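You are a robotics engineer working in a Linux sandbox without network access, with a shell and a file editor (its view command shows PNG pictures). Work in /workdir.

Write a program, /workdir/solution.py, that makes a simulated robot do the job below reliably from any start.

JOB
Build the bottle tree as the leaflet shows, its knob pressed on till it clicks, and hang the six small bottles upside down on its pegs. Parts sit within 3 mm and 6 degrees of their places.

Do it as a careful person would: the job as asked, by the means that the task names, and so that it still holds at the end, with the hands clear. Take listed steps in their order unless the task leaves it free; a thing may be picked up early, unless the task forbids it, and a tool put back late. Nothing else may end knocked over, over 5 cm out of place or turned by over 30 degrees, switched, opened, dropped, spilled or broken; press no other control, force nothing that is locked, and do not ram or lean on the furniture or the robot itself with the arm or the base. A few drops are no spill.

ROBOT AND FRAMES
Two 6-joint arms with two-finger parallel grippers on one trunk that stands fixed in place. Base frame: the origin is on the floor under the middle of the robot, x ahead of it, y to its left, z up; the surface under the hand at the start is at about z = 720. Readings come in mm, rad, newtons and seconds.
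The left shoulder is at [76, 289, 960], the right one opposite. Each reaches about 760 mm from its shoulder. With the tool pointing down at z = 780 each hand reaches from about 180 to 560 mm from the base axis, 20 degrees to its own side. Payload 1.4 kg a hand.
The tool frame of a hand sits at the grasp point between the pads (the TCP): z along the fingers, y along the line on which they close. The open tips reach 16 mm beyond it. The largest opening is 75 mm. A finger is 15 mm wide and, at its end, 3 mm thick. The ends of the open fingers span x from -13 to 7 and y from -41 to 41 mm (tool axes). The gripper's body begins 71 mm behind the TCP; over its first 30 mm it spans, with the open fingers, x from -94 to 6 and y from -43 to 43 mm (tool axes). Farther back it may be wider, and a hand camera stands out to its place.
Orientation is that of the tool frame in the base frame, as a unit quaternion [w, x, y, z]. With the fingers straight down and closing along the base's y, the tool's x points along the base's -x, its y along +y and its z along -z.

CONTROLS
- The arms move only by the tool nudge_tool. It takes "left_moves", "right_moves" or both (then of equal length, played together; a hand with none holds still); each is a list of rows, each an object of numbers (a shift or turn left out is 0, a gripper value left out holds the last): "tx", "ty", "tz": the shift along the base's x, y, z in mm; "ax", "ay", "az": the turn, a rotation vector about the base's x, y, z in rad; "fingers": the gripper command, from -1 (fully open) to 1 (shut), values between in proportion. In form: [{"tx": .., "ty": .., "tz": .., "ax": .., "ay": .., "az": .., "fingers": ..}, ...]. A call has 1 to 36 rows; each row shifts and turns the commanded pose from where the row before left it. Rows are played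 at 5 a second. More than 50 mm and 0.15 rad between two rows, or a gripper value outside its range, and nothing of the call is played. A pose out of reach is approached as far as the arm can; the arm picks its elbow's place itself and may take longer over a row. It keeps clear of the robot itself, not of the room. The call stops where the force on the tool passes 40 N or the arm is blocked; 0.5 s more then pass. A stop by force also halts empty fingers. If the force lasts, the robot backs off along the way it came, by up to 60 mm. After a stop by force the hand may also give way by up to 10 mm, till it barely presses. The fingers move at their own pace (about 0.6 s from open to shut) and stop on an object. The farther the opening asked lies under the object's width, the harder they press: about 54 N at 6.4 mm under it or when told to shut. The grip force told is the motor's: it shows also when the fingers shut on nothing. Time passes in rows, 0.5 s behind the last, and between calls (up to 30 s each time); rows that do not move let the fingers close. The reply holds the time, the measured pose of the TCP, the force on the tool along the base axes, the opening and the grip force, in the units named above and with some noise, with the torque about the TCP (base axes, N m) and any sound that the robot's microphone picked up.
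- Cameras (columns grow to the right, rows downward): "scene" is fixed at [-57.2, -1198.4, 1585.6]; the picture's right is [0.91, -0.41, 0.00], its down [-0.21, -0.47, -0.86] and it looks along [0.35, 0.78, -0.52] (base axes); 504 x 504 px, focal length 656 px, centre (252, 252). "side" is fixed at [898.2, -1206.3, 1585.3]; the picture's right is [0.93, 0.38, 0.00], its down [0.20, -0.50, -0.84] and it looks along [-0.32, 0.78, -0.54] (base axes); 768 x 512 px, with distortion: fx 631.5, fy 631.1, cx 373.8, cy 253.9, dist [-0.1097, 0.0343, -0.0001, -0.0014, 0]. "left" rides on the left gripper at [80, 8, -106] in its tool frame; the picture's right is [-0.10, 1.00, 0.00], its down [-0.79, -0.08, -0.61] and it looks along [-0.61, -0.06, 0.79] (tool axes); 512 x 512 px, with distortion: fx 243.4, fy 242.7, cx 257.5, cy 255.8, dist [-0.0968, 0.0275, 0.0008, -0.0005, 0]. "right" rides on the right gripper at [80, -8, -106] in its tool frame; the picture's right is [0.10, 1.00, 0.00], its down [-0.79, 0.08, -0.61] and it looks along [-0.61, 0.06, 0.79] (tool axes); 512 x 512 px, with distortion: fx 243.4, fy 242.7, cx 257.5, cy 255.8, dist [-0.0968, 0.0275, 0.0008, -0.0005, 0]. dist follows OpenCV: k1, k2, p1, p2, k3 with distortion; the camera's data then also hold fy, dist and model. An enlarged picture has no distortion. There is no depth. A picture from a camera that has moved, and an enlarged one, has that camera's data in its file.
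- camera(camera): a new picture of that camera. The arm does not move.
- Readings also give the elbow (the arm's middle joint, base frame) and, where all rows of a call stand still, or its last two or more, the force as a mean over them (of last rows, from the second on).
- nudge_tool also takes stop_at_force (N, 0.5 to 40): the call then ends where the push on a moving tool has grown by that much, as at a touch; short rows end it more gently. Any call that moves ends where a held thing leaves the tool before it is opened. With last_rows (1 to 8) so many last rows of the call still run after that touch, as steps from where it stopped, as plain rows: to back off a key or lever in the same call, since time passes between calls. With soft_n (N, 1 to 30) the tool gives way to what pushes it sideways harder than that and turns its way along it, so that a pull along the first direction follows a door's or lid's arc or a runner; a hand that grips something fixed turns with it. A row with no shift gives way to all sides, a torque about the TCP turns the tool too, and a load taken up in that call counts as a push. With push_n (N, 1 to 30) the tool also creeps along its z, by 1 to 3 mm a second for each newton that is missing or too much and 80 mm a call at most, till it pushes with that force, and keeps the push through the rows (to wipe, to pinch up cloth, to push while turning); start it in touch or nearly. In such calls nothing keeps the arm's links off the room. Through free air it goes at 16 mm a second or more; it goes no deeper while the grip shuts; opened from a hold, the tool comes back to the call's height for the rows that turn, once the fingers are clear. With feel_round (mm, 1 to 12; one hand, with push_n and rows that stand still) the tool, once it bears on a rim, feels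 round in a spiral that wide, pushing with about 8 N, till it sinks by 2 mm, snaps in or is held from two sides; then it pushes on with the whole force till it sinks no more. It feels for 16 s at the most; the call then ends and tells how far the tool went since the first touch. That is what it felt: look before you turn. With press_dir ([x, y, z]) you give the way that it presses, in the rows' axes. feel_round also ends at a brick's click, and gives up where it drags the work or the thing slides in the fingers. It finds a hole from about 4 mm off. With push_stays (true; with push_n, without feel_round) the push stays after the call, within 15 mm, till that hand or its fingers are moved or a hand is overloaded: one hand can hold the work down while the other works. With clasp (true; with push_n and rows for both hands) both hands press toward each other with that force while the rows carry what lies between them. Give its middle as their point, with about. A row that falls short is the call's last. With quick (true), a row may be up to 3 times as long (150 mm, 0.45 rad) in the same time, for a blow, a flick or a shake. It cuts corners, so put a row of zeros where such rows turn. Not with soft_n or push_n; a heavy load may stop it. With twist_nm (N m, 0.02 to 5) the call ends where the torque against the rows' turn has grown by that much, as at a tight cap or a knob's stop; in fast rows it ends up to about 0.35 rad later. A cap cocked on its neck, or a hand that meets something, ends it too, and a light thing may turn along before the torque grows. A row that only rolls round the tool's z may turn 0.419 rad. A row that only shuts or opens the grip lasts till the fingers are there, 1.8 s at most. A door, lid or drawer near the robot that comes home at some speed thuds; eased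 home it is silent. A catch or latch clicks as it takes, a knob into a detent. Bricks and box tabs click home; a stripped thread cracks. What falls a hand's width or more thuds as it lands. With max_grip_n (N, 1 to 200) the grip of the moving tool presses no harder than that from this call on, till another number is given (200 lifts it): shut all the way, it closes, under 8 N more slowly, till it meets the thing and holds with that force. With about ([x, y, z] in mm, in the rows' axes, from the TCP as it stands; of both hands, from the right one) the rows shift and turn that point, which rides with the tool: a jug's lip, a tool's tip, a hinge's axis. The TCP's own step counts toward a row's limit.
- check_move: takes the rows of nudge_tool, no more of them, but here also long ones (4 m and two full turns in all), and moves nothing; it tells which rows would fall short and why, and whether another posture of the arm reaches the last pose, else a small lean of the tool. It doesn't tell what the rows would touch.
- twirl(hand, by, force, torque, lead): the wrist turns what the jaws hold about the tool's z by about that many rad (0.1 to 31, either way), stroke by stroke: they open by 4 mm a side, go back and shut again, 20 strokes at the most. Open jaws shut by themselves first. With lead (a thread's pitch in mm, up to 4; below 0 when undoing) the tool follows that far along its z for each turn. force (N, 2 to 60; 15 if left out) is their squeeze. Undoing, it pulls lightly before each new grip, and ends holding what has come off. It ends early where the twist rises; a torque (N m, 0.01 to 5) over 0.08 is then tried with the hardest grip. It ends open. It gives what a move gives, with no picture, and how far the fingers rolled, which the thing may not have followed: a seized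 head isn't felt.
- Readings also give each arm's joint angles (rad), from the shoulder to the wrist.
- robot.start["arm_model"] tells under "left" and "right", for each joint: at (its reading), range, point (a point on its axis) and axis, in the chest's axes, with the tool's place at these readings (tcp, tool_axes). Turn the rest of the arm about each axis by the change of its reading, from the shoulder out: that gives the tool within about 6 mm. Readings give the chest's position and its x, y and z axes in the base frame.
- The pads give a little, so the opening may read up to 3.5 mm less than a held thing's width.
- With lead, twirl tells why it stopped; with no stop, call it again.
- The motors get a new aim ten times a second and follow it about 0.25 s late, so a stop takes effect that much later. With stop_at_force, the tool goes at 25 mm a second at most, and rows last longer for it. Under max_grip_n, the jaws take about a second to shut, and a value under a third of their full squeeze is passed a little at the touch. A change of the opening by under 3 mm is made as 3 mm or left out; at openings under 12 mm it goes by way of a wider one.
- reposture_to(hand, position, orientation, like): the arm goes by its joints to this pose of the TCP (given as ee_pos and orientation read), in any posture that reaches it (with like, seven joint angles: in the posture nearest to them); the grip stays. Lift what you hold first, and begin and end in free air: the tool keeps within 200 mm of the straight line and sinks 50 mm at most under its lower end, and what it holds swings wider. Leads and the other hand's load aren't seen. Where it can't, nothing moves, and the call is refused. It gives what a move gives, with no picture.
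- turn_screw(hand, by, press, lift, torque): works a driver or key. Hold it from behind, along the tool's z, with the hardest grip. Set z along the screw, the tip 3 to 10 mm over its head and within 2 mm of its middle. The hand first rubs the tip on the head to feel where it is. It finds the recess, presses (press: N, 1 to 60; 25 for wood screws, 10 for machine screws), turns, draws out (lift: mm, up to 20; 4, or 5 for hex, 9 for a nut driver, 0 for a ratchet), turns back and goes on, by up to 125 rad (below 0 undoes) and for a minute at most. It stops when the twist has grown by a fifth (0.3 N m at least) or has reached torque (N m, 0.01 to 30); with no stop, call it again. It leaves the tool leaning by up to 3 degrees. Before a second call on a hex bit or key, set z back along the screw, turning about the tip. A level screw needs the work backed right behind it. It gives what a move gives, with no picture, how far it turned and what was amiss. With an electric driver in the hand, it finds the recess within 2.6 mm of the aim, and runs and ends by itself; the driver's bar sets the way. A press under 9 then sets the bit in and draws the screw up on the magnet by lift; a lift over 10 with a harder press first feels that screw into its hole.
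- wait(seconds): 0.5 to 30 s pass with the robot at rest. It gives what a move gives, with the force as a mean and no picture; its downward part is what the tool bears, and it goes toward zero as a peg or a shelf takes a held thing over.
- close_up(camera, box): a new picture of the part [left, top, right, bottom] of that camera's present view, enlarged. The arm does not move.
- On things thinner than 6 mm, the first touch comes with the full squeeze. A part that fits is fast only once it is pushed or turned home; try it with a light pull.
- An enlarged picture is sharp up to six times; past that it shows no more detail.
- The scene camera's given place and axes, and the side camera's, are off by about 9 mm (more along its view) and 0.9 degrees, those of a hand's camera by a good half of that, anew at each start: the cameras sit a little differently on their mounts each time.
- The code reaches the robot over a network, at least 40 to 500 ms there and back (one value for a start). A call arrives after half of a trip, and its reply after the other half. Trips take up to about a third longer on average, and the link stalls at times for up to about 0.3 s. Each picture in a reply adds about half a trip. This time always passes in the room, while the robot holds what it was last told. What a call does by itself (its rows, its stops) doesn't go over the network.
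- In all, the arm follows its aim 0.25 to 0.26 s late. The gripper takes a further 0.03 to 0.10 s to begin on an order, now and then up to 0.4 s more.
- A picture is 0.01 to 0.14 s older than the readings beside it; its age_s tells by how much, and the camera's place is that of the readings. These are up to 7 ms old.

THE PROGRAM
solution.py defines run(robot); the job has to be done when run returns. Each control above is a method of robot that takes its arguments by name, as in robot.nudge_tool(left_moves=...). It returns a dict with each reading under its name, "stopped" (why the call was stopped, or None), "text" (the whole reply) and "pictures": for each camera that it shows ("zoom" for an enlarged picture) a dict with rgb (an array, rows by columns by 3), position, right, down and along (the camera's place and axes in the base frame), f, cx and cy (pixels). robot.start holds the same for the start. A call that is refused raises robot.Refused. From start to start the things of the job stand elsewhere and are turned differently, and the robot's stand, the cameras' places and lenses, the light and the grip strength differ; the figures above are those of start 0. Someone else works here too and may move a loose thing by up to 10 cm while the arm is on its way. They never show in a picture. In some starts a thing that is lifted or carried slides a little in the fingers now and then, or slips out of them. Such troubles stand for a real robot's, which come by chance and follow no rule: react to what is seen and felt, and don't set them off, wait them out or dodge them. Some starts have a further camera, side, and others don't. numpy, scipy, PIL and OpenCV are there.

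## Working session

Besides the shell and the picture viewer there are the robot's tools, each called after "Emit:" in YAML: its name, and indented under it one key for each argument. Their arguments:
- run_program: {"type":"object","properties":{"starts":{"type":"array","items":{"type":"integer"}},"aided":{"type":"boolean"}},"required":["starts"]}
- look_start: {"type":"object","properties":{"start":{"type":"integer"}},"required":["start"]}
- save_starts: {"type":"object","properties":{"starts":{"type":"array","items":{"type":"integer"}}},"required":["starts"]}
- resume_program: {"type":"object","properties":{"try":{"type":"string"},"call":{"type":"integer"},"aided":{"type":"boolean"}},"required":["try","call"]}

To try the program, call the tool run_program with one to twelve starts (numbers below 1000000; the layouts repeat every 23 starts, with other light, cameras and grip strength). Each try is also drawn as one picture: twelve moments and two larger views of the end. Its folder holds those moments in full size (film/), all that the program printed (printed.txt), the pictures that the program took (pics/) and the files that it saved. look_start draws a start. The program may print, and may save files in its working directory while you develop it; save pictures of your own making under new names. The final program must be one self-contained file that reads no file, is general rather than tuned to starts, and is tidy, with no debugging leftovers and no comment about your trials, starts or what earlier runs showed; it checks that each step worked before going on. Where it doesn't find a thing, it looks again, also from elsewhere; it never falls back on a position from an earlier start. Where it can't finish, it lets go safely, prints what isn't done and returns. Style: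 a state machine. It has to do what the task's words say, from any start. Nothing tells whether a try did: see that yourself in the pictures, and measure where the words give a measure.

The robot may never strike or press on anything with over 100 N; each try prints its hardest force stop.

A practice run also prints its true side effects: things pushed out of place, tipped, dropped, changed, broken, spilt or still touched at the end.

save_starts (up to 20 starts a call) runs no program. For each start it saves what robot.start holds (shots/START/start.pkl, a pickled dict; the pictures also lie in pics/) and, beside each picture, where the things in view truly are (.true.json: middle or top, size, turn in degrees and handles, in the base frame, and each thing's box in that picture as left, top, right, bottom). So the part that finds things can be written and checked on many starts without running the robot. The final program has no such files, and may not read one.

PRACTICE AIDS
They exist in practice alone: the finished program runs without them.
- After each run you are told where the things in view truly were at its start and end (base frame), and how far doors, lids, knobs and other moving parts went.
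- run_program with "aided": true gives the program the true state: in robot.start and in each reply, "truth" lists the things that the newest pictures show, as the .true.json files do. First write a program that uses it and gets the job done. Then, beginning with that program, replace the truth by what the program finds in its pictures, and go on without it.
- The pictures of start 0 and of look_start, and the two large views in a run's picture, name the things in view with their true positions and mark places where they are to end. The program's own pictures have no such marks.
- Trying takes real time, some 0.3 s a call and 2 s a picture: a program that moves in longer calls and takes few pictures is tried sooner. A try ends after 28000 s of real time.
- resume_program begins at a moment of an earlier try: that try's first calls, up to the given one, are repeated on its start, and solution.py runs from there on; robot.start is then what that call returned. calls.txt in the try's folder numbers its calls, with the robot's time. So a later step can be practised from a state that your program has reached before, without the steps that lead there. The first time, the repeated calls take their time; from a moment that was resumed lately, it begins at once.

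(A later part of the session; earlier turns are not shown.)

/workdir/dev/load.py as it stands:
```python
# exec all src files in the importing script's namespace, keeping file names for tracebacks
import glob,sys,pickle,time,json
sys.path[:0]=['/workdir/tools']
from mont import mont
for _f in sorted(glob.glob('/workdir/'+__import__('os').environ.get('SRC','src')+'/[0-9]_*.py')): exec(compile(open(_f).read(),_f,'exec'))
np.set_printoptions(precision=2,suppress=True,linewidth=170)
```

```bash
cd /workdir && cut -c1-210 runs/035_start496/log.txt | sed -n 8,110p
```

```text
== survey @10 t14 cpu0 
  find foot0 True [ 452.7 -161.1  720. ] yaw -21 up 1.00
  find hold0 True [414.9 129.8 720. ] yaw 78 up 1.00
  find tier0 True [576.3 105.3 720.2] yaw 49 up 1.00
  find bott0 True [ 681.7 -216.9  720. ] yaw 0 up 1.00
  find bott1 True [ 794.  -224.5  719.9] yaw -0 up 1.00
  find bott2 True [ 384.6 -380.2  720. ] yaw -0 up 1.00
  find bott3 True [ 476.8 -430.3  720. ] yaw -0 up 1.00
  find bott4 True [ 585.5 -601.3  720. ] yaw 0 up 1.00
  find bott5 True [ 336.8 -496.5  720. ] yaw 0 up 1.00
  find knob0 False [0. 0. 0.] yaw 0 up 1.00
  #15 t31 nudge l8 p[ 449.   198.9 1086.7] F[-5.1  2.  -4. ] w75.1 g0.0
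  #16 t33 nudge r7 p[ 411.5 -212.9 1080. ] F[-5.7 -2.8 -4.5] w75.1 g0.0
  find knob0 False [0. 0. 0.] yaw 0 up 1.00
  #21 t39 nudge l10 p[ 435.2  457.5 1043.8] F[ 0.5 -1.   2.7] w75.1 g0.0
  #22 t42 nudge r10 p[ 394.4 -448.4 1039. ] F[0.3 0.3 2.8] w75.1 g0.0
  find knob0 False [0. 0. 0.] yaw 0 up 1.00
  #27 t47 nudge l7 p[ 313.2  431.  1024.3] F[4.9 1.6 2.6] w75.1 g0.0
  #28 t49 nudge r7 p[ 275.7 -412.4 1019.3] F[ 4.6 -2.3  1.6] w75.1 g0.0
  find knob0 True [602.3 325.9 719.9] yaw 0 up 1.00
== choose @32 t49 cpu19 
  #33 look scene f490 foot0:q0.77 hold0:q0.78d22 tier0:q0.89 bott0:q0.97 bott1:q0.90 bott2:q0.82 bott3:q0.95 bott4:q1.00 bott5:q0.90 knob0:q0.80d23 peg0:q0.72d20 peg1:q0.91d20 peg2:q0.78d22 peg3:q0.73d22 peg4:q
  outlying [('bott1', array([ 797.3, -222.9])), ('bott0', array([ 686.1, -215.4]))] err [ 22.9  51.5 -97.4   3.6 -19.7  43.2]
== gather @33 t49 cpu20 
  outlying [('bott1', array([ 797.3, -222.9])), ('bott0', array([ 686.1, -215.4]))] err [ 22.9  51.5 -97.4   3.6 -19.7  43.2]
== fetch @33 t49 cpu20 right bott0
  #34 t56 nudge l14 p[ 313.6  339.  1018.3] F[3.4 3.1 3.5] w75.1 g0.1
  take 2 [ 686.1 -215.5  852.1] room 0.92
  #35 t60 nudge r14 p[ 602.  -245.2  886.9] F[ 1.1 -1.3  3.2] w52.0 g0.0
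  #36 look right f243 bott0:q0.35s8 bott1:q0.51
  confirm bott0 True
  #41 t64 nudge r8 p[ 663.4 -224.5  843. ] F[-7.2 -1.1  0.4] w52.0 g0.0
  #42 look right f275 bott0:q0.21
  #43 look right f243 bott0:q0.20 bott1:q0.62
  confirm bott0 True
  #48 t68 nudge r2 p[ 665.4 -223.2  845.5] F[-2.8  0.7  2.9] w52.0 g0.1
  #49 t69 nudge r2 p[ 665.6 -223.   845.9] F[-1.2 -0.5  2.1] w52.0 g0.0
  trim [ 3.6 -2.1 -2.3 -0.   0.3  0.4] -> [-0.8 -1.3 -1.9 -0.5 -0.7  0.3]
  #50 t70 nudge r1 p[ 665.6 -222.9  845.8] F[-2.3  0.6  1.3] w0.0 g44.3
  !! SETBACK the fingers missed the bottle
  took [ 686.7 -216.   852.1] room 0.92 tool [ 685.8 -217.4  853.6] q [  9.6  87.6 -14.5 -21.1  15.4  -7.5] read [  9.   82.7  -5.2 -21.4  16.4 -10.5]
== recover @50 t70 cpu21 
  #51 t72 nudge r2 p[ 665.8 -223.5  846. ] F[ 1.2 -0.1  0.7] w0.0 g44.7
  #52 t73 nudge r1 p[ 665.6 -223.6  845.9] F[ 0.   0.  -0.8] w52.4 g0.0
  #53 t75 nudge r7 p[ 608.  -236.7  879.7] F[ 6.8  0.7 -1.7] w52.4 g0.0
== choose @53 t75 cpu21 
  #54 look scene f490 foot0:q0.70 tier0:q0.88 bott0:q0.94 bott1:q0.87 bott2:q0.77 bott3:q0.96 bott4:q1.00 bott5:q0.88 knob0:q0.80
== survey @54 t75 cpu22 
  confirm bott0 True
== choose @58 t75 cpu22 
  #59 look scene f490 foot0:q0.70 tier0:q0.88 bott0:q0.91 bott1:q0.91 bott2:q0.79 bott3:q0.95 bott4:q1.00 bott5:q0.89 knob0:q0.80
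  outlying [('bott1', array([ 798.7, -223.2])), ('bott0', array([ 686.8, -215.7]))] err [  8.   74.5 -94.1  -5.   -8.8  28.6]
== gather @59 t75 cpu23 
  outlying [('bott1', array([ 798.7, -223.2])), ('bott0', array([ 686.8, -215.7]))] err [  8.   74.5 -94.1  -5.   -8.8  28.6]
== fetch @59 t75 cpu23 right bott0
  take 0 [ 686.8 -215.7  852.2] room 0.46
  #60 t80 nudge r7 p[ 617.6 -235.4  890.6] F[-9.8 -1.4 -1.1] w52.4 g0.1
  #61 look right f243 foot0:q0.98s16d29 bott0:q0.31s12 bott1:q0.45
  confirm bott0 True
  #66 t85 nudge r7 p[ 669.7 -224.   844.2] F[-11.3  -2.3  -0.6] w52.4 g0.1
  #67 look right f300 bott0:q0.44s16
  #68 look right f243 foot0:q0.97 bott0:q0.62s17d30 bott1:q0.48s10
  confirm bott0 True
  #73 t88 nudge r2 p[ 671.6 -215.5  846.1] F[-2.8 -1.   0.4] w52.4 g0.1
  #74 t90 nudge r2 p[ 672.9 -216.9  846.8] F[-6.4 -0.1 -1. ] w52.4 g0.1
  trim [ 3.2 -6.7 -3.1  0.6  0.5  0.5] -> [-1.5 -0.5 -2.   0.3 -0.4 -0.2]
  #75 t91 nudge r1 p[ 673.3 -218.   846.5] F[2.5 0.3 0.7] w0.0 g44.0
  !! SETBACK the fingers missed the bottle
  took [ 687.7 -215.1  852. ] room 0.45 tool [ 688.  -216.5  854.3] q [ 11.5 102.3 -61.1  37.    9.3 -10.6] read [ 11.6  98.6 -53.   36.3   9.8 -13.7]
== recover @75 t91 cpu24 
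  #76 t92 nudge r2 p[ 673.3 -217.9  846.6] F[4.  0.5 1.9] w0.0 g43.9
  #77 t93 nudge r1 p[ 673.3 -217.9  846.6] F[3.9 0.6 0.3] w51.7 g0.0
  #78 t95 nudge r7 p[ 620.6 -229.4  889.3] F[ 7.6  1.5 -0.1] w51.7 g0.0
== choose @78 t95 cpu24 
  #79 look scene f490 foot0:q0.80s10d28 hold0:q0.73 tier0:q0.94 bott0:q0.97 bott1:q0.89 bott2:q0.75 bott3:q0.96 bott4:q1.00 bott5:q0.87 knob0:q0.81
== survey @79 t95 cpu24 
  confirm bott0 True
== choose @83 t95 cpu25 
  #84 look scene f490 foot0:q0.79 tier0:q0.95 bott0:q0.95 bott1:q0.88 bott2:q0.76 bott3:q0.96 bott4:q1.00 bott5:q0.87 knob0:q0.81
  outlying [('bott1', array([ 800.2, -223.1])), ('bott0', array([ 687.9, -214.9]))] err [  5.4  67.5 -92.6 -11.3  -5.1  27.8]
== gather @84 t95 cpu26 
  outlying [('bott1', array([ 800.2, -223.1])), ('bott0', array([ 687.9, -214.9]))] err [  5.4  67.5 -92.6 -11.3  -5.1  27.8]
== fetch @84 t95 cpu26 right bott0
  take 3 [ 682.4 -216.5  853.6] room 0.82
  #85 t102 nudge r11 p[ 594.2 -236.1  859.4] F[1.9 1.3 3.8] w51.7 g0.1
  #86 look right f243 bott0:q0.13s8 bott1:q0.46s22
  confirm bott0 True
  #91 t106 nudge r8 p[ 664.7 -223.7  838.3] F[-7.  -1.1  2. ] w51.7 g0.0
  #92 look right f1066 bott0:q0.01
  #93 look right f243 bott0:q0.21 bott1:q0.56
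  confirm bott0 True
  #98 t110 nudge r2 p[ 665.9 -223.3  840.3] F[-4.1 -0.3  2.6] w51.7 g0.0
  trim [ 2.2 -1.5 -1.6  0.2  0.2  0.1] -> [-0.2 -0.8 -1.5 -0.1 -0.3 -0. ]
  #99 t111 nudge r1 p[ 666.1 -223.5  840.5] F[-4.2 -0.1  0.7] w0.0 g43.2
  !! SETBACK the fingers missed the bottle
  took [ 683.3 -216.4  853.6] room 0.82 tool [ 682.3 -217.5  854.3] q [  9.   87.6  11.  -72.7  17.   -4.2] read [  8.3  85.   16.8 -69.6  17.3  -6.7]
== recover @99 t111 cpu27 
  #100 t112 nudge r2 p[ 665.7 -224.2  840.3] F[-1.1  0.2  0.1] w0.0 g42.7
  #101 t113 nudge r1 p[ 665.7 -224.3  840.3] F[-0.9  0.2  0.1] w52.4 g0.1
  #102 t116 nudge r7 p[ 599.6 -240.1  857.1] F[ 6.6  0.8 -2.7] w52.4 g0.0
== choose @102 t116 cpu27 
  #103 look scene f490 foot0:q0.76 hold0:q0.89d2 tier0:q0.89 bott0:q0.97 bott1:q0.91 bott2:q0.75 bott3:q0.95 bott4:q1.00 bott5:q0.89 knob0:q0.80 peg2:q0.50d2 peg3:q0.96d2 peg4:q0.83s26d2 peg5:q0.82s9d2
== survey @103 t116 cpu27 
```

```bash
cd /workdir && cat src/3_belief.py
```

```text
# --------------------------------------------------------------------------------------- belief

@dataclass(frozen=True)
class Posture:
    """An arm as read: joint angles, the way each joint last went, opening in mm and load in kg."""
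    q: np.ndarray
    sense: np.ndarray
    opening: float
    load: float = 0.0


@dataclass(eq=False)
class Body:
    """A thing or a camera. Its pose is local to its parent: the room (None), a hand or a body."""
    shape: Shape
    local: np.ndarray
    parent: object
    slot: slice
    known: bool = False
    misses: int = 0


JOINT_OFFSET = [0.04] * 6
JOINT_SAG = [1e-5, 0.003, 0.003, 0.005, 0.004, 0.004]
JOINT_LASH = [0.002, 0.0007, 0.0007, 0.0007, 0.0015, 0.0015]
STAND_LEAN = [0.004, 0.015]
JOINT_SLACK = np.array([0.0015, 0.0015, 0.0015, 0.002, 0.0025, 0.0025])


class Belief:
    """Kalman filter over the errors of the joints and the poses of all bodies.

    A joint's error is an offset, a sag under its torque, a backlash, its share in a lean of the whole
    arm and a slack that is forgotten as the arm moves on. A body's error is a small step in its own frame.
    """

    def __init__(self, postures):
        self.cov = np.zeros((0, 0))
        self.bodies = []
        doubt = spread(JOINT_OFFSET, JOINT_SAG, JOINT_LASH, STAND_LEAN, JOINT_SLACK)
        self.errors = {hand: np.zeros(len(doubt)) for hand in SIDE}
        self.slots = {hand: self.grow(doubt) for hand in SIDE}
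        self.postures = dict(postures)
        self.terms, self.joints, self.tools = {}, {}, {}
        self.visit(postures)

    def grow(self, cov):
        first = len(self.cov)
        self.cov = block_diag(self.cov, cov) if first else cov
        return slice(first, len(self.cov))

    def add(self, shape, local, cov, parent=None):
        self.bodies.append(Body(shape, local, parent, self.grow(cov)))
        return self.bodies[-1]

    def things(self, *shapes):
        return [body for body in self.bodies if body.known and (not shapes or body.shape in shapes)]

    @staticmethod
    def error_terms(hand, posture):
        torques = gravity_torques(hand, posture.q, posture.load)
        leans = np.linalg.pinv(joint_steps(hand, posture.q), 1e-5) @ adjoint(shift(*SHOULDER[hand]))[:, 3:5]
        return np.hstack([np.eye(6), np.diag(torques), np.diag(posture.sense), leans, np.eye(6)])

    def visit(self, postures):
        """The arms now stand like this."""
        for hand, posture in postures.items():
            moved, end = np.abs(posture.q - self.postures[hand].q), self.slots[hand].stop
            kept = np.exp(-moved / 0.3 - moved.max())
            self.errors[hand][-6:] *= kept
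            self.forget(slice(end - 6, end), kept, JOINT_SLACK)
            self.terms[hand] = self.error_terms(hand, posture)
        self.postures = dict(postures)
        self.correct(np.zeros(len(self.cov)))

    def forget(self, slot, kept, sigmas):
        """Keeps a share of what is known about some errors; the rest is as doubtful as the sigmas."""
        self.cov[slot] *= kept[:, None]
        self.cov[:, slot] *= kept
        self.cov[slot, slot] += np.diag(1 - kept ** 2) * spread(sigmas)

    def correct(self, change):
        """Adds a change of all errors to the joints and bodies."""
        for hand in SIDE:
            self.errors[hand] += change[self.slots[hand]]
            self.joints[hand] = self.postures[hand].q + self.terms[hand] @ self.errors[hand]
            self.tools[hand] = tool_pose(hand, self.joints[hand])
        if self.bodies and change.any():
            steps = pose_of_step(np.array([change[body.slot] for body in self.bodies]))
            for body, step in zip(self.bodies, steps):
                body.local = body.local @ step

    def pose(self, node):
        if isinstance(node, Body):
            return self.pose(node.parent) @ node.local
        return self.tools[node] if node else HERE

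    def motion(self, node):
        """How the errors move a node, as small steps in the base frame."""
        if isinstance(node, Body):
            motion = self.motion(node.parent)
            motion[:, node.slot] = adjoint(self.pose(node))
            return motion
        motion = np.zeros((6, len(self.cov)))
        if node:
            motion[:, self.slots[node]] = joint_steps(node, self.joints[node]) @ self.terms[node]
        return motion

    def relation(self, frame, node):
        """The pose of a node in the frame of another, and how the errors change it."""
        T = self.pose(node)
        return inverse(self.pose(frame)) @ T, adjoint(inverse(T)) @ (self.motion(node) - self.motion(frame))

    def doubt(self, frame, node):
        effect = self.relation(frame, node)[1]
        return effect @ self.cov @ effect.T

    def fuse(self, frame, node, T, information, pull=np.zeros(6)):
        """Takes in a measure of node in frame, whose cost is a parabola in the step from T."""
        total = np.zeros(len(self.cov))
        for _ in range(3):
            now, effect = self.relation(frame, node)
            shared = self.cov @ effect.T
            gain = shared @ np.linalg.inv(np.eye(6) + information @ effect @ shared)
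            change = gain @ (pull - information @ (step_of_pose(inverse(T) @ now) - effect @ total))
            self.correct(change - total)
            total = change
        self.cov -= gain @ information @ shared.T
        self.cov = (self.cov + self.cov.T) / 2

    def loosen(self, body, cov):
        self.cov[body.slot, body.slot] += cov

    def slacken(self, hand):
        """An arm may be well off where it is believed to be, as happens in a posture that is new to it."""
        slot = slice(self.slots[hand].stop - 6, self.slots[hand].stop)
        self.cov[slot, slot] += spread(3 * JOINT_SLACK)

    def rattle(self, body, middle, sigmas):
        """A body with play around a middle pose has been touched."""
        kept = np.full(6, 0.85)
        body.local = middle @ pose_of_step(kept * step_of_pose(inverse(middle) @ body.local))
        self.forget(body.slot, kept, sigmas)

    def attach(self, body, parent):
        """The body stays where it is and moves with a new parent from now on."""
        body.local, effect = self.relation(parent, body)
        body.parent = parent
        self.cov[body.slot] = effect @ self.cov
        self.cov[:, body.slot] = self.cov @ effect.T

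    def put(self, body, parent, local, cov):
        """Forgets where the body was."""
        body.parent, body.local, body.known, body.misses = parent, local, True, 0
        self.cov[body.slot] = 0
        self.cov[:, body.slot] = 0
        self.loosen(body, cov)

    def rides_on(self, body, node):
        return body is node or body.parent == node or (isinstance(body.parent, Body)
                                                       and self.rides_on(body.parent, node))

    def riders(self, node):
        return [body for body in self.things() if self.rides_on(body, node)]

    def held(self, hand):
        return next((body for body in self.things() if body.parent == hand), None)
```

```bash
cd /workdir && cat src/5_eyes.py
```

```text
HAND_CAMERA_DOUBT = spread(2.5, 2.5, 6.5, 0.007, 0.007, 0.005)
FIXED_CAMERA_DOUBT = spread(5, 5, 12, 0.012, 0.012, 0.01)
NEST_DOUBT = spread(0.3, 0.3, 0.3, 0.005, 0.005, 0.001)
GOOD_FIT, FAIR_FIT, POOR_FIT, NO_FIT = 0.7, 0.55, 0.45, 0.3
NO_TRIAL = (0, None, [])
LOW, WORK_MIDDLE, WORK_HALF = 45.0, (490, 0, TABLE), (190, 520, 1)
HIDEOUTS = {(TIER, FOOT): [*(spin(2, np.arange(7) * 52 * DEG)[:, :3, 0] * 80 + TRAY_FLOOR * UP), COLUMN_TOP * UP],
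            (KNOB, TIER): [TIER_TOP * UP], (KNOB, HOLDER): [(-33, 0, 38), (33, 0, 38)],
            (PEG, HOLDER): [(-33, 0, 38), (33, 0, 38)]}


def table_doubt(shape, T, across, yaw):
    """Doubt about a thing that rests on the table at T, in its own frame."""
    upright = T[2, 2] > 0.99
    give = (0.2, 0.001) if upright else (2.0, 0.06)
    to_body = adjoint(pose(T[:3, :3].T, shape.middle * (0, 0, 1)))
    turn = yaw if shape.period or not upright else 0.001
    return to_body @ spread(across, across, give[0], give[1], give[1], turn) @ to_body.T


def grip_doubt(part, slide, turn):
    """Doubt about a part between the pads, in its own frame: it can slide and turn in their plane."""
    to_part = adjoint(inverse(part.local))
    return to_part @ spread(slide, slide / 12, slide, turn / 12, turn, turn / 12) @ to_part.T


def is_hung(body):
    """Hung bottles show through one another, so they make poor landmarks."""
    return body.shape is BOTTLE and isinstance(body.parent, Body)


def has_colour(shape, share):
    """Thin pegs blur into what is behind them, and the white knob looks grey in a shadow."""
    return share > {PEG: -1, KNOB: 0.15}.get(shape, 0.4)


def glass_evidence(fit, lenient):
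    """Glass can have a weak outline, and is not green before the red tray; either halves what a view counts."""
    outline = 1 if lenient or fit.quality > GOOD_FIT else 0.5
    return (fit.quality > FAIR_FIT) * outline * (1 if fit.colour > 0.2 else 0.5)


class Eyes:
    """Takes pictures and keeps the belief in line with them."""

    def __init__(self, robot, arms):
        self.robot, self.arms, self.belief = robot, arms, arms.belief
        self.cameras, self.mounts, self.wide = {}, {}, {}
        for name, picture in robot.start['pictures'].items():
            if name in SIDE:
                self.mounts[name] = inverse(read_pose(name, robot.start)) @ picture_pose(picture)
                self.cameras[name] = self.belief.add(None, self.mounts[name], HAND_CAMERA_DOUBT, name)
            else:
                self.cameras[name] = self.belief.add(None, picture_pose(picture), FIXED_CAMERA_DOUBT)
            self.wide[name] = View(name, picture, arms.postures())
        self.fixed = [name for name in self.cameras if name not in SIDE]

    def view_of(self, name, picture):
        """A hand's picture is also the newest reading of its arm, which goes on settling after a move."""
        if name in SIDE:
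            self.arms[name].read(picture_pose(picture) @ inverse(self.mounts[name]))
        return View(name, picture, self.arms.postures(), self.wide[name].grey)

    def picture(self, name):
        return self.view_of(name, self.robot.camera(camera=name)['pictures'][name])

    def close_up(self, name, points, margin):
        """An enlarged picture of the points and so many mm around them; None if they are not in view."""
        wide = self.wide[name]
        seen = carry(inverse(self.belief.pose(self.cameras[name])), np.atleast_2d(points))
        seen = seen[wide.shows(seen)]
        if not len(seen):
            return None
        pixels = wide.pixels(seen)
        half = np.ptp(pixels, axis=0).max() / 2 + margin * wide.focal[0] / norm(seen).min()
        half = np.clip(half, wide.size[1] / 12, wide.size[1] / 2 - 2)
        middle = np.clip((pixels.min(0) + pixels.max(0)) / 2, half + 1, wide.size - half - 1)
        box = [int(edge) for edge in np.r_[middle - half, middle + half]]
        return self.view_of(name, self.robot.close_up(camera=name, box=box)['pictures']['zoom'])

    def blockers(self, view, without=None):
        """The shapes of all things and of the arms, with their poses in the camera's frame."""
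        belief = self.belief
        found = [(body.shape, belief.pose(body)) for body in belief.things() if body is not without]
        for hand, tool in belief.tools.items():
            half = view.postures[hand].opening / 2
            found += [(FINGERS[side], tool @ shift(y=side * half)) for side in (-1, 1)] + [(PALM, tool)]
            camera = PALM_BALLS[PALM_BALLS[:, 0] > (200 if hand == view.camera else 0)]
            found.append((Balls(arm_balls(hand, belief.joints[hand], camera)), HERE))
        back = inverse(belief.pose(self.cameras[view.camera]))
        return [(shape, back @ T) for shape, T in found]

    def sight(self, view, body):
        """The view, where it should show a thing, and what may hide that."""
        self.belief.visit(view.postures)
        return view, self.belief.relation(self.cameras[view.camera], body)[0], self.blockers(view, body)

    def match_body(self, view, body, extra=0):
        _, T, blockers = self.sight(view, body)
        return match(view, body.shape, T, self.belief.doubt(self.cameras[view.camera], body) + extra, blockers)

    def take_in(self, view, body, fit):
        self.belief.fuse(self.cameras[view.camera], body, fit.T, fit.information, fit.pull)

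    def match_fingers(self, view):
        """The open fingers in a hand's own picture tell how its camera sits."""
        camera = self.cameras[view.camera]
        fit = match(view, OPEN_FINGERS, inverse(camera.local), self.belief.doubt(camera, view.camera), [])
        if fit and fit.quality > GOOD_FIT:
            self.belief.fuse(camera, view.camera, fit.T, fit.information, fit.pull)

    def wander(self, body):
        """How a thing may have moved a little without the robot's knowing."""
        if body.parent is None:
            return table_doubt(body.shape, body.local, 9, 0.08)
        return grip_doubt(body, 6, 0.1) if body.parent in SIDE else spread(0.5, 0.5, 8, 0.015, 0.015, 0.015)

    def observe(self, view, bodies, restless=()):
        """Corrects the belief by a picture; tells for each body that is in view whether it was there.

        A restless body that does not fit where it is believed to be is sought around that place.
        Whether it has moved or the camera is off is left for other cameras to tell.
        """
        result = {}
        for body in bodies if view else ():
            fit = self.match_body(view, body)
            if fit is None:
                continue
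            if body in restless and (fit.quality < 0.85 or fit.surprise > 16):
                moved = self.match_body(view, body, self.wander(body))
                if moved and moved.quality > POOR_FIT + 0.15 and (
                        moved.quality - fit.quality + 0.006 * (fit.surprise - moved.surprise) > 0.12):
                    self.belief.loosen(body, self.wander(body))
                    if view.camera in SIDE:
                        self.belief.slacken(view.camera)
                    fit = moved
            if fit.quality > POOR_FIT and fit.surprise < 45:
                self.take_in(view, body, fit)
                body.misses = 0
            elif fit.weight > 25 and (fit.quality < NO_FIT or body.shape is not PEG):
                body.misses += 1
            result[body] = fit
        self.arms.report()
        return result

    def look(self, camera, *bodies):
        """A whole picture, in which the loose things and these may have moved."""
        things = [body for body in self.belief.things() if body in bodies or not is_hung(body)]
        restless = [body for body in things if body.parent is None or (body in bodies and body.parent not in SIDE)]
        return self.observe(self.picture(camera), things, restless)

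    def close_up_of(self, camera, body, margin):
        return self.close_up(camera, carry(self.belief.pose(body), [(0, 0, 0), 2 * body.shape.middle * UP]), margin)

    def all_round(self):
        return [self.picture(camera) for camera in self.cameras]

    def drop_blind(self, views):
        """A fixed camera that shows none of the known things has something in its way."""
        for view in [view for view in views if view.camera in self.fixed]:
            qualities = [fit.quality for body in self.belief.things() if (fit := self.match_body(view, body))]
            if len(qualities) > 3 and max(qualities) < NO_FIT:
                self.fixed.remove(view.camera)
                del self.cameras[view.camera]
        self.arms.report()

    def unexplained(self, view, colour):
        """The view's pose, and a mask of its pixels that show neither the robot nor a known thing.

        What is low and of another colour does not count, since a part can lie on it.
        """
        self.belief.visit(view.postures)
        T, blockers = self.belief.pose(self.cameras[view.camera]), self.blockers(view)
        columns, rows = view.size // 4
        cells = np.mgrid[:rows, :columns].reshape(2, -1).T[:, ::-1]
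        rays = view.rays((cells + 0.5) * view.size / (columns, rows) - 0.5)
        low = rays * (TABLE + LOW - T[2, 3]) / np.minimum(rays @ T[2, :3], -0.01)[:, None]
        free = ~(hidden(low, blockers) | hidden(5000 * rays, coloured(blockers, colour))).reshape(rows, columns)
        free = cv2.resize(free.astype(np.float32), tuple(int(side) for side in view.size))
        return view, T, cv2.erode(free, np.ones((3, 3)))

    def is_free(self, shape, T, but, share):
        """Whether the known things leave room there for that share of the shape's thickness."""
        others = [carry_solids(self.belief.pose(body), body.shape.solids)
                  for body in self.belief.things() if body is not but]
        middles, halves = shape.solids[:, :3], shape.solids[:, 3:6] * shape.solids[:, 8:]
        core = carry(T, np.vstack([middles - 0.7 * halves, middles, middles + 0.7 * halves]))
        return not others or distances(core, np.vstack(others)).min() > share * shape.solids[:, 6].min()

    def best_yaw(self, shape, fits):
        """The turn about z that explains the fitted views best."""
        yaws = np.arange(-shape.period / 2, shape.period / 2, 5 * DEG)
        scores = np.zeros(len(yaws))
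        for view, fit, blockers in fits:
            outlines = [Outline(view, shape, fit.T @ spin(2, yaw), blockers) for yaw in yaws]
            scores += [line.count and line.scores(np.zeros((1, 6)), 1)[0] * fit.weight for line in outlines]
        return yaws[scores.argmax()]

    def fits(self, body, views):
        return [(view, fit, self.blockers(view, body)) for view in views if (fit := self.match_body(view, body))]

    def gauge(self, body, views, shifts):
        """The shift along its axis at which a thing's end fits the views best; those from the side count most."""
        scores = -0.16 * np.sqrt(np.abs(shifts))
        for view, fit, blockers in self.fits(body, views):
            outline = Outline(view, body.shape, fit.T, blockers)
            rates = np.abs(outline.outward_rates[:, 2] / outline.scale).clip(max=1)
            if (end := rates > 0.45).sum() > 2:
                weight = min(end.sum() / 12, 1) * rates.max() ** 3
                scores += weight * outline.scores(np.outer(shifts, np.eye(6)[2]), 1, end)
        self.arms.report()
        return shifts[scores.argmax()]

    @staticmethod
    def agreement(fits):
        """Quality and colour of the fits in several views, taken together."""
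        weights = np.array([min(fit.weight, 60) for _, fit, _ in fits] + [8])
        return weights @ ([(fit.quality, fit.colour) for _, fit, _ in fits] + [(0, 0)]) / weights.sum()

    def settle(self, body, views, boldness=1):
        """If two or more views agree that a thing is a little way off, believes it to be there."""
        before, doubt = body.local, self.wander(body)
        quality = self.agreement(fits := self.fits(body, views))[0]
        if len(fits) > 1 and min(fit.quality - fit.surprise / 200 for _, fit, _ in fits) < 0.8:
            self.shuffle(body, views, doubt * boldness ** 2)
            fits = self.fits(body, views)
            if self.agreement(fits)[0] > quality + 0.05 and sum(fit.quality > FAIR_FIT for _, fit, _ in fits) > 1:
                self.belief.loosen(body, doubt / 16)
            else:
                body.local = before
        self.arms.report()

    def shuffle(self, body, views, doubt):
        """Moves a thing, within the doubt, to where it fits all the views best."""
        sights = [self.sight(view, body) for view in views]
        body.local = body.local @ pose_of_step(search_widely(body.shape, doubt, sights))

    def confirm(self, body, views, lenient):
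        """Whether the views show a thing about where it is believed to be; None if they cannot see there."""
        for boldness in (1, 3) if body.parent in SIDE else (1,):
            self.settle(body, views, boldness)
        quality, colour = self.agreement(fits := self.fits(body, views))
        if body.shape is BOTTLE and body.parent:
            seen = sum(glass_evidence(fit, lenient) for _, fit, _ in fits) >= 1
        else:
            faint = lenient or (body.shape is PEG and body.parent)
            seen = quality > (NO_FIT if faint else POOR_FIT) and has_colour(body.shape, colour + 0.1)
        for view in views if seen and not is_hung(body) else ():
            self.observe(view, [body])
        self.arms.report()
        return seen if fits else None

    def find(self, body, views, nests, may_lie):
        """Seeks a thing in what the views show besides the known things.

        nests: places for it in other things; may_lie: whether it can have fallen.
        """
        belief = self.belief
        riders = [rider for rider in belief.riders(body) if rider is not body]
        before = body.parent, body.local, body.known
        for absent in (body, *riders):
            absent.known = False
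        best = NO_TRIAL
        for trial in self.trials(body, views, nests, may_lie):
            best = max(best, trial, key=lambda option: option[0])
            if best[0] > GOOD_FIT - 0.05:
                break
        found = best[0] > FAIR_FIT
        if found:
            belief.put(body, *best[1])
            for view in best[2]:
                self.observe(view, [body])
        else:
            belief.put(body, *before[:2], NEST_DOUBT)
            body.known = before[2]
        for rider in riders:
            rider.known = True
        if riders and found:
            self.settle_turn(body, riders, views)
        self.arms.report()
        return found

    def trials(self, body, views, nests, may_lie):
        """Tries the nests, then where the thing may stand, then in close-ups where it may lie."""
        shape = body.shape
        evidence = [self.unexplained(view, shape.colour) for view in views]
        for parent, local in nests:
            yield self.try_place(body, parent, local, NEST_DOUBT, views)
        for _, T in scan(evidence, shape, HERE)[:8]:
            T = shift(z=self.floor_at(T[:3, 3])) @ T
            yield self.try_place(body, None, T, table_doubt(shape, T, 12 if shape is FOOT else 5, 0.1), views)
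        if may_lie:
            for hand in SIDE:
                self.look(hand)
            for spot in self.spots(shape, evidence):
                yield self.try_spot(body, spot)

    def floor_at(self, point):
        return TRAY_FLOOR * any(norm((foot.local[:3, 3] - point)[:2]) < TRAY for foot in self.belief.things(FOOT))

    def spots(self, shape, evidence):
        """Where a fallen part may be: where its colour shows, where it would not show, or on top of things."""
        peaks = [(score, np.r_[carry(T, shape.middle * UP)[:2], TABLE])
                 for rest in shape.falls for score, T in scan(evidence, shape, rest)]
        peaks.sort(key=lambda peak: -peak[0] * (1 + (np.abs(peak[1] - WORK_MIDDLE) < WORK_HALF).all()))
        spots = []
        for _, spot in peaks:
            if len(spots) < 5 and all(norm(spot - other) > TUMBLE_REACH for other in spots):
                spots.append(spot)
        for thing in self.belief.things():
            spots += [carry(self.belief.pose(thing), place) for place in HIDEOUTS.get((shape, thing.shape), ())]
        return spots

    def try_spot(self, body, spot):
        """The best trial of a part that lies anyhow about a spot, in close-ups from all cameras."""
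        shape, belief = body.shape, self.belief
        self.arms.report()
        views = [view for camera in self.cameras if (view := self.close_up(camera, spot + 20 * UP, shape.radius + 50))]
        poses = tumble(shape, spot, [(view, belief.pose(self.cameras[view.camera])) for view in views])
        to_middle = adjoint(shift(z=shape.middle[2]))
        doubt = to_middle @ spread(4, 4, 4, 0.16, 0.16, 0.16 if shape.period else 0.001) @ to_middle.T
        trials = [NO_TRIAL]
        for T in [T for T in poses[:80] if self.is_free(shape, T, None, 0)][:8]:
            belief.put(body, None, T, doubt)
            self.shuffle(body, views, doubt)
            trials.append(self.try_place(body, None, body.local, doubt / 6, views))
        return max(trials, key=lambda trial: trial[0])

    def try_place(self, body, parent, local, doubt, views):
        """How well a thing fits about there, the place at which it does, and the views, best first."""
        shape, upright = body.shape, local[2, 2] > 0.99
        body.known = False
        if not self.is_free(shape, self.belief.pose(parent) @ local, parent, 0.7 if upright else 0.3):
            return NO_TRIAL
        self.belief.put(body, parent, local, doubt)
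        fits = sorted(self.fits(body, views), key=lambda entry: -entry[1].quality * min(entry[1].weight, 60))
        quality, colour = self.agreement(fits)
        body.known = False
        if quality > FAIR_FIT and shape in (FOOT, TIER) and upright:
            local = local @ spin(2, self.best_yaw(shape, fits))
        if not upright:
            witnesses = sum(fit.quality > FAIR_FIT and fit.weight > 25 for _, fit, _ in fits)
            quality = quality * (witnesses > 1) - 0.1 * (shape is PEG) - sum(fit.surprise for _, fit, _ in fits) / 2000
        return quality * has_colour(shape, colour), (parent, local, doubt), [view for view, _, _ in fits]

    def settle_turn(self, body, riders, views):
        """Of the turns in which a thing looks the same, takes the one that fits what it carries."""
        start, scores = body.local, {}
        for turn in np.arange(0, 2 * np.pi - 0.01, body.shape.period):
            body.local = start @ spin(2, turn)
            scores[turn] = sum(self.agreement(self.fits(rider, views))[0] for rider in riders)
        T = start @ spin(2, max(scores, key=scores.get))
        self.belief.put(body, None, T, table_doubt(body.shape, T, 3, 0.03))
        for view in views:
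            self.observe(view, [body])
```

```bash
cd /workdir && cat dev/replay.py dev/ovs.py dev/t_survey2.py; python - <<'E'
import cv2,numpy as np
ims=[cv2.resize(cv2.imread(f'/workdir/runs/035_start496/ov/{n:03d}.jpg'),(512,512)) for n in (33,36,43)]
cv2.imwrite('/workdir/tmp/o496.png',np.hstack(ims))
E
```

```text
import load
exec(compile(open('/workdir/src/debug.py').read(),'/workdir/src/debug.py','exec'),load.__dict__)
load.OVERLAYS=False
from load import *
_LOG,_G=load._LOG,load._G
_LOG[0]=sys.stdout
def quiet(on=True): _LOG[0]=open(os.devnull,'w') if on else sys.stdout
class Done(Exception): pass
def replies(run):
    R=pickle.load(open(f'/workdir/runs/{run}/replies.pkl','rb'))
    files=[f for f in sorted(glob.glob(f'/workdir/runs/{run}/pics/*.png'),key=lambda f:int(os.path.basename(f).split('_')[0])) if not os.path.basename(f).startswith('000')]
    ns=[n for n in sorted(R) if n and isinstance(R[n],dict) and R[n]['pictures']]
    for n,f in zip(ns[::-1],files[::-1]): R[n]['file']=f
    return R
def raw(R,n): return cv2.imread(R[n]['file'])
def pic(R,n):
    (k,p),=R[n]['pictures'].items();return {**p,'rgb':raw(R,n)[...,::-1].copy()}
class Replay:
    class Refused(Exception): pass
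    def __init__(s,run,n=0,until=10**6): s.R=replies(run);s.n=n;s.start=s.R[0];s.until=until;s.truth=None
    def __getattr__(s,name):
        def call(**kw):
            if s.n>=s.until or s.n+1 not in s.R: raise Done
            s.n+=1;r=s.R[s.n]
            if isinstance(r,tuple): raise s.Refused(r[1])
            if r['call'][0]!=name: print('diverged at',s.n,name,r['call'][0]);raise Done
            if r['pictures']: r={**r,'pictures':{k:pic(s.R,s.n) for k in r['pictures']}};s.truth=r.get('truth')
            return r
        return call
def snaps(run): return sorted(int(os.path.basename(f)[:-4]) for f in glob.glob(f'/workdir/runs/{run}/snap/*.pkl'))
def job_at(run,n,go=True):
    """the job right before call n+1"""
    k=max(s for s in snaps(run) if s<=n);r=Replay(run,k,n);J=load_job(f'/workdir/runs/{run}/snap/{k:03d}.pkl',r)
    st=getattr(J,J.debug_state)
    try:
        while st and go and k<n: st=J.step(st) if hasattr(J,'step') else st()
    except Done: pass
    return J,r
# ovs.py RUN AT n1 n2 ... : overlay belief of snapshot AT on pictures n
from replay import *
quiet()
run,at=sys.argv[1],int(sys.argv[2])
J,r=job_at(run,at,False);R=r.R;ims=[]
for n in map(int,sys.argv[3:]):
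    k=max(m for m in R if m<=n and isinstance(R[m],dict) and 'left_ee_pos' in R[m])
    v=J.eyes.view_of(R[n]['call'][1]['camera'],pic(R,n))
    im=overlay(J.eyes,v,1.5);im=im[:,(im.shape[1]-im.shape[0])//2:][:,:im.shape[0]];cv2.imwrite(f'/workdir/tmp/o{n}.jpg',im);ims.append(f'/workdir/tmp/o{n}.jpg');print(n,v.size)
mont(ims,'/workdir/tmp/m.jpg',min(len(ims),int(os.environ.get('C',4))),int(os.environ.get('S',480)))
from replay import *
quiet()
for run in sys.argv[1:]:
    r=Replay(run);J=Job(r);t=time.process_time()
    try: J.begin()()
    except Done: print('done early')
    B=J.belief
    print(run,r.n,'%.0fs'%(time.process_time()-t),[label(B,b) for b in B.bodies if b.shape and not b.known],' '.join('%s(%.0f,%.0f)'%(label(B,b),*B.pose(b)[:2,3]) for b in B.things() if b.shape is not PEG))
```

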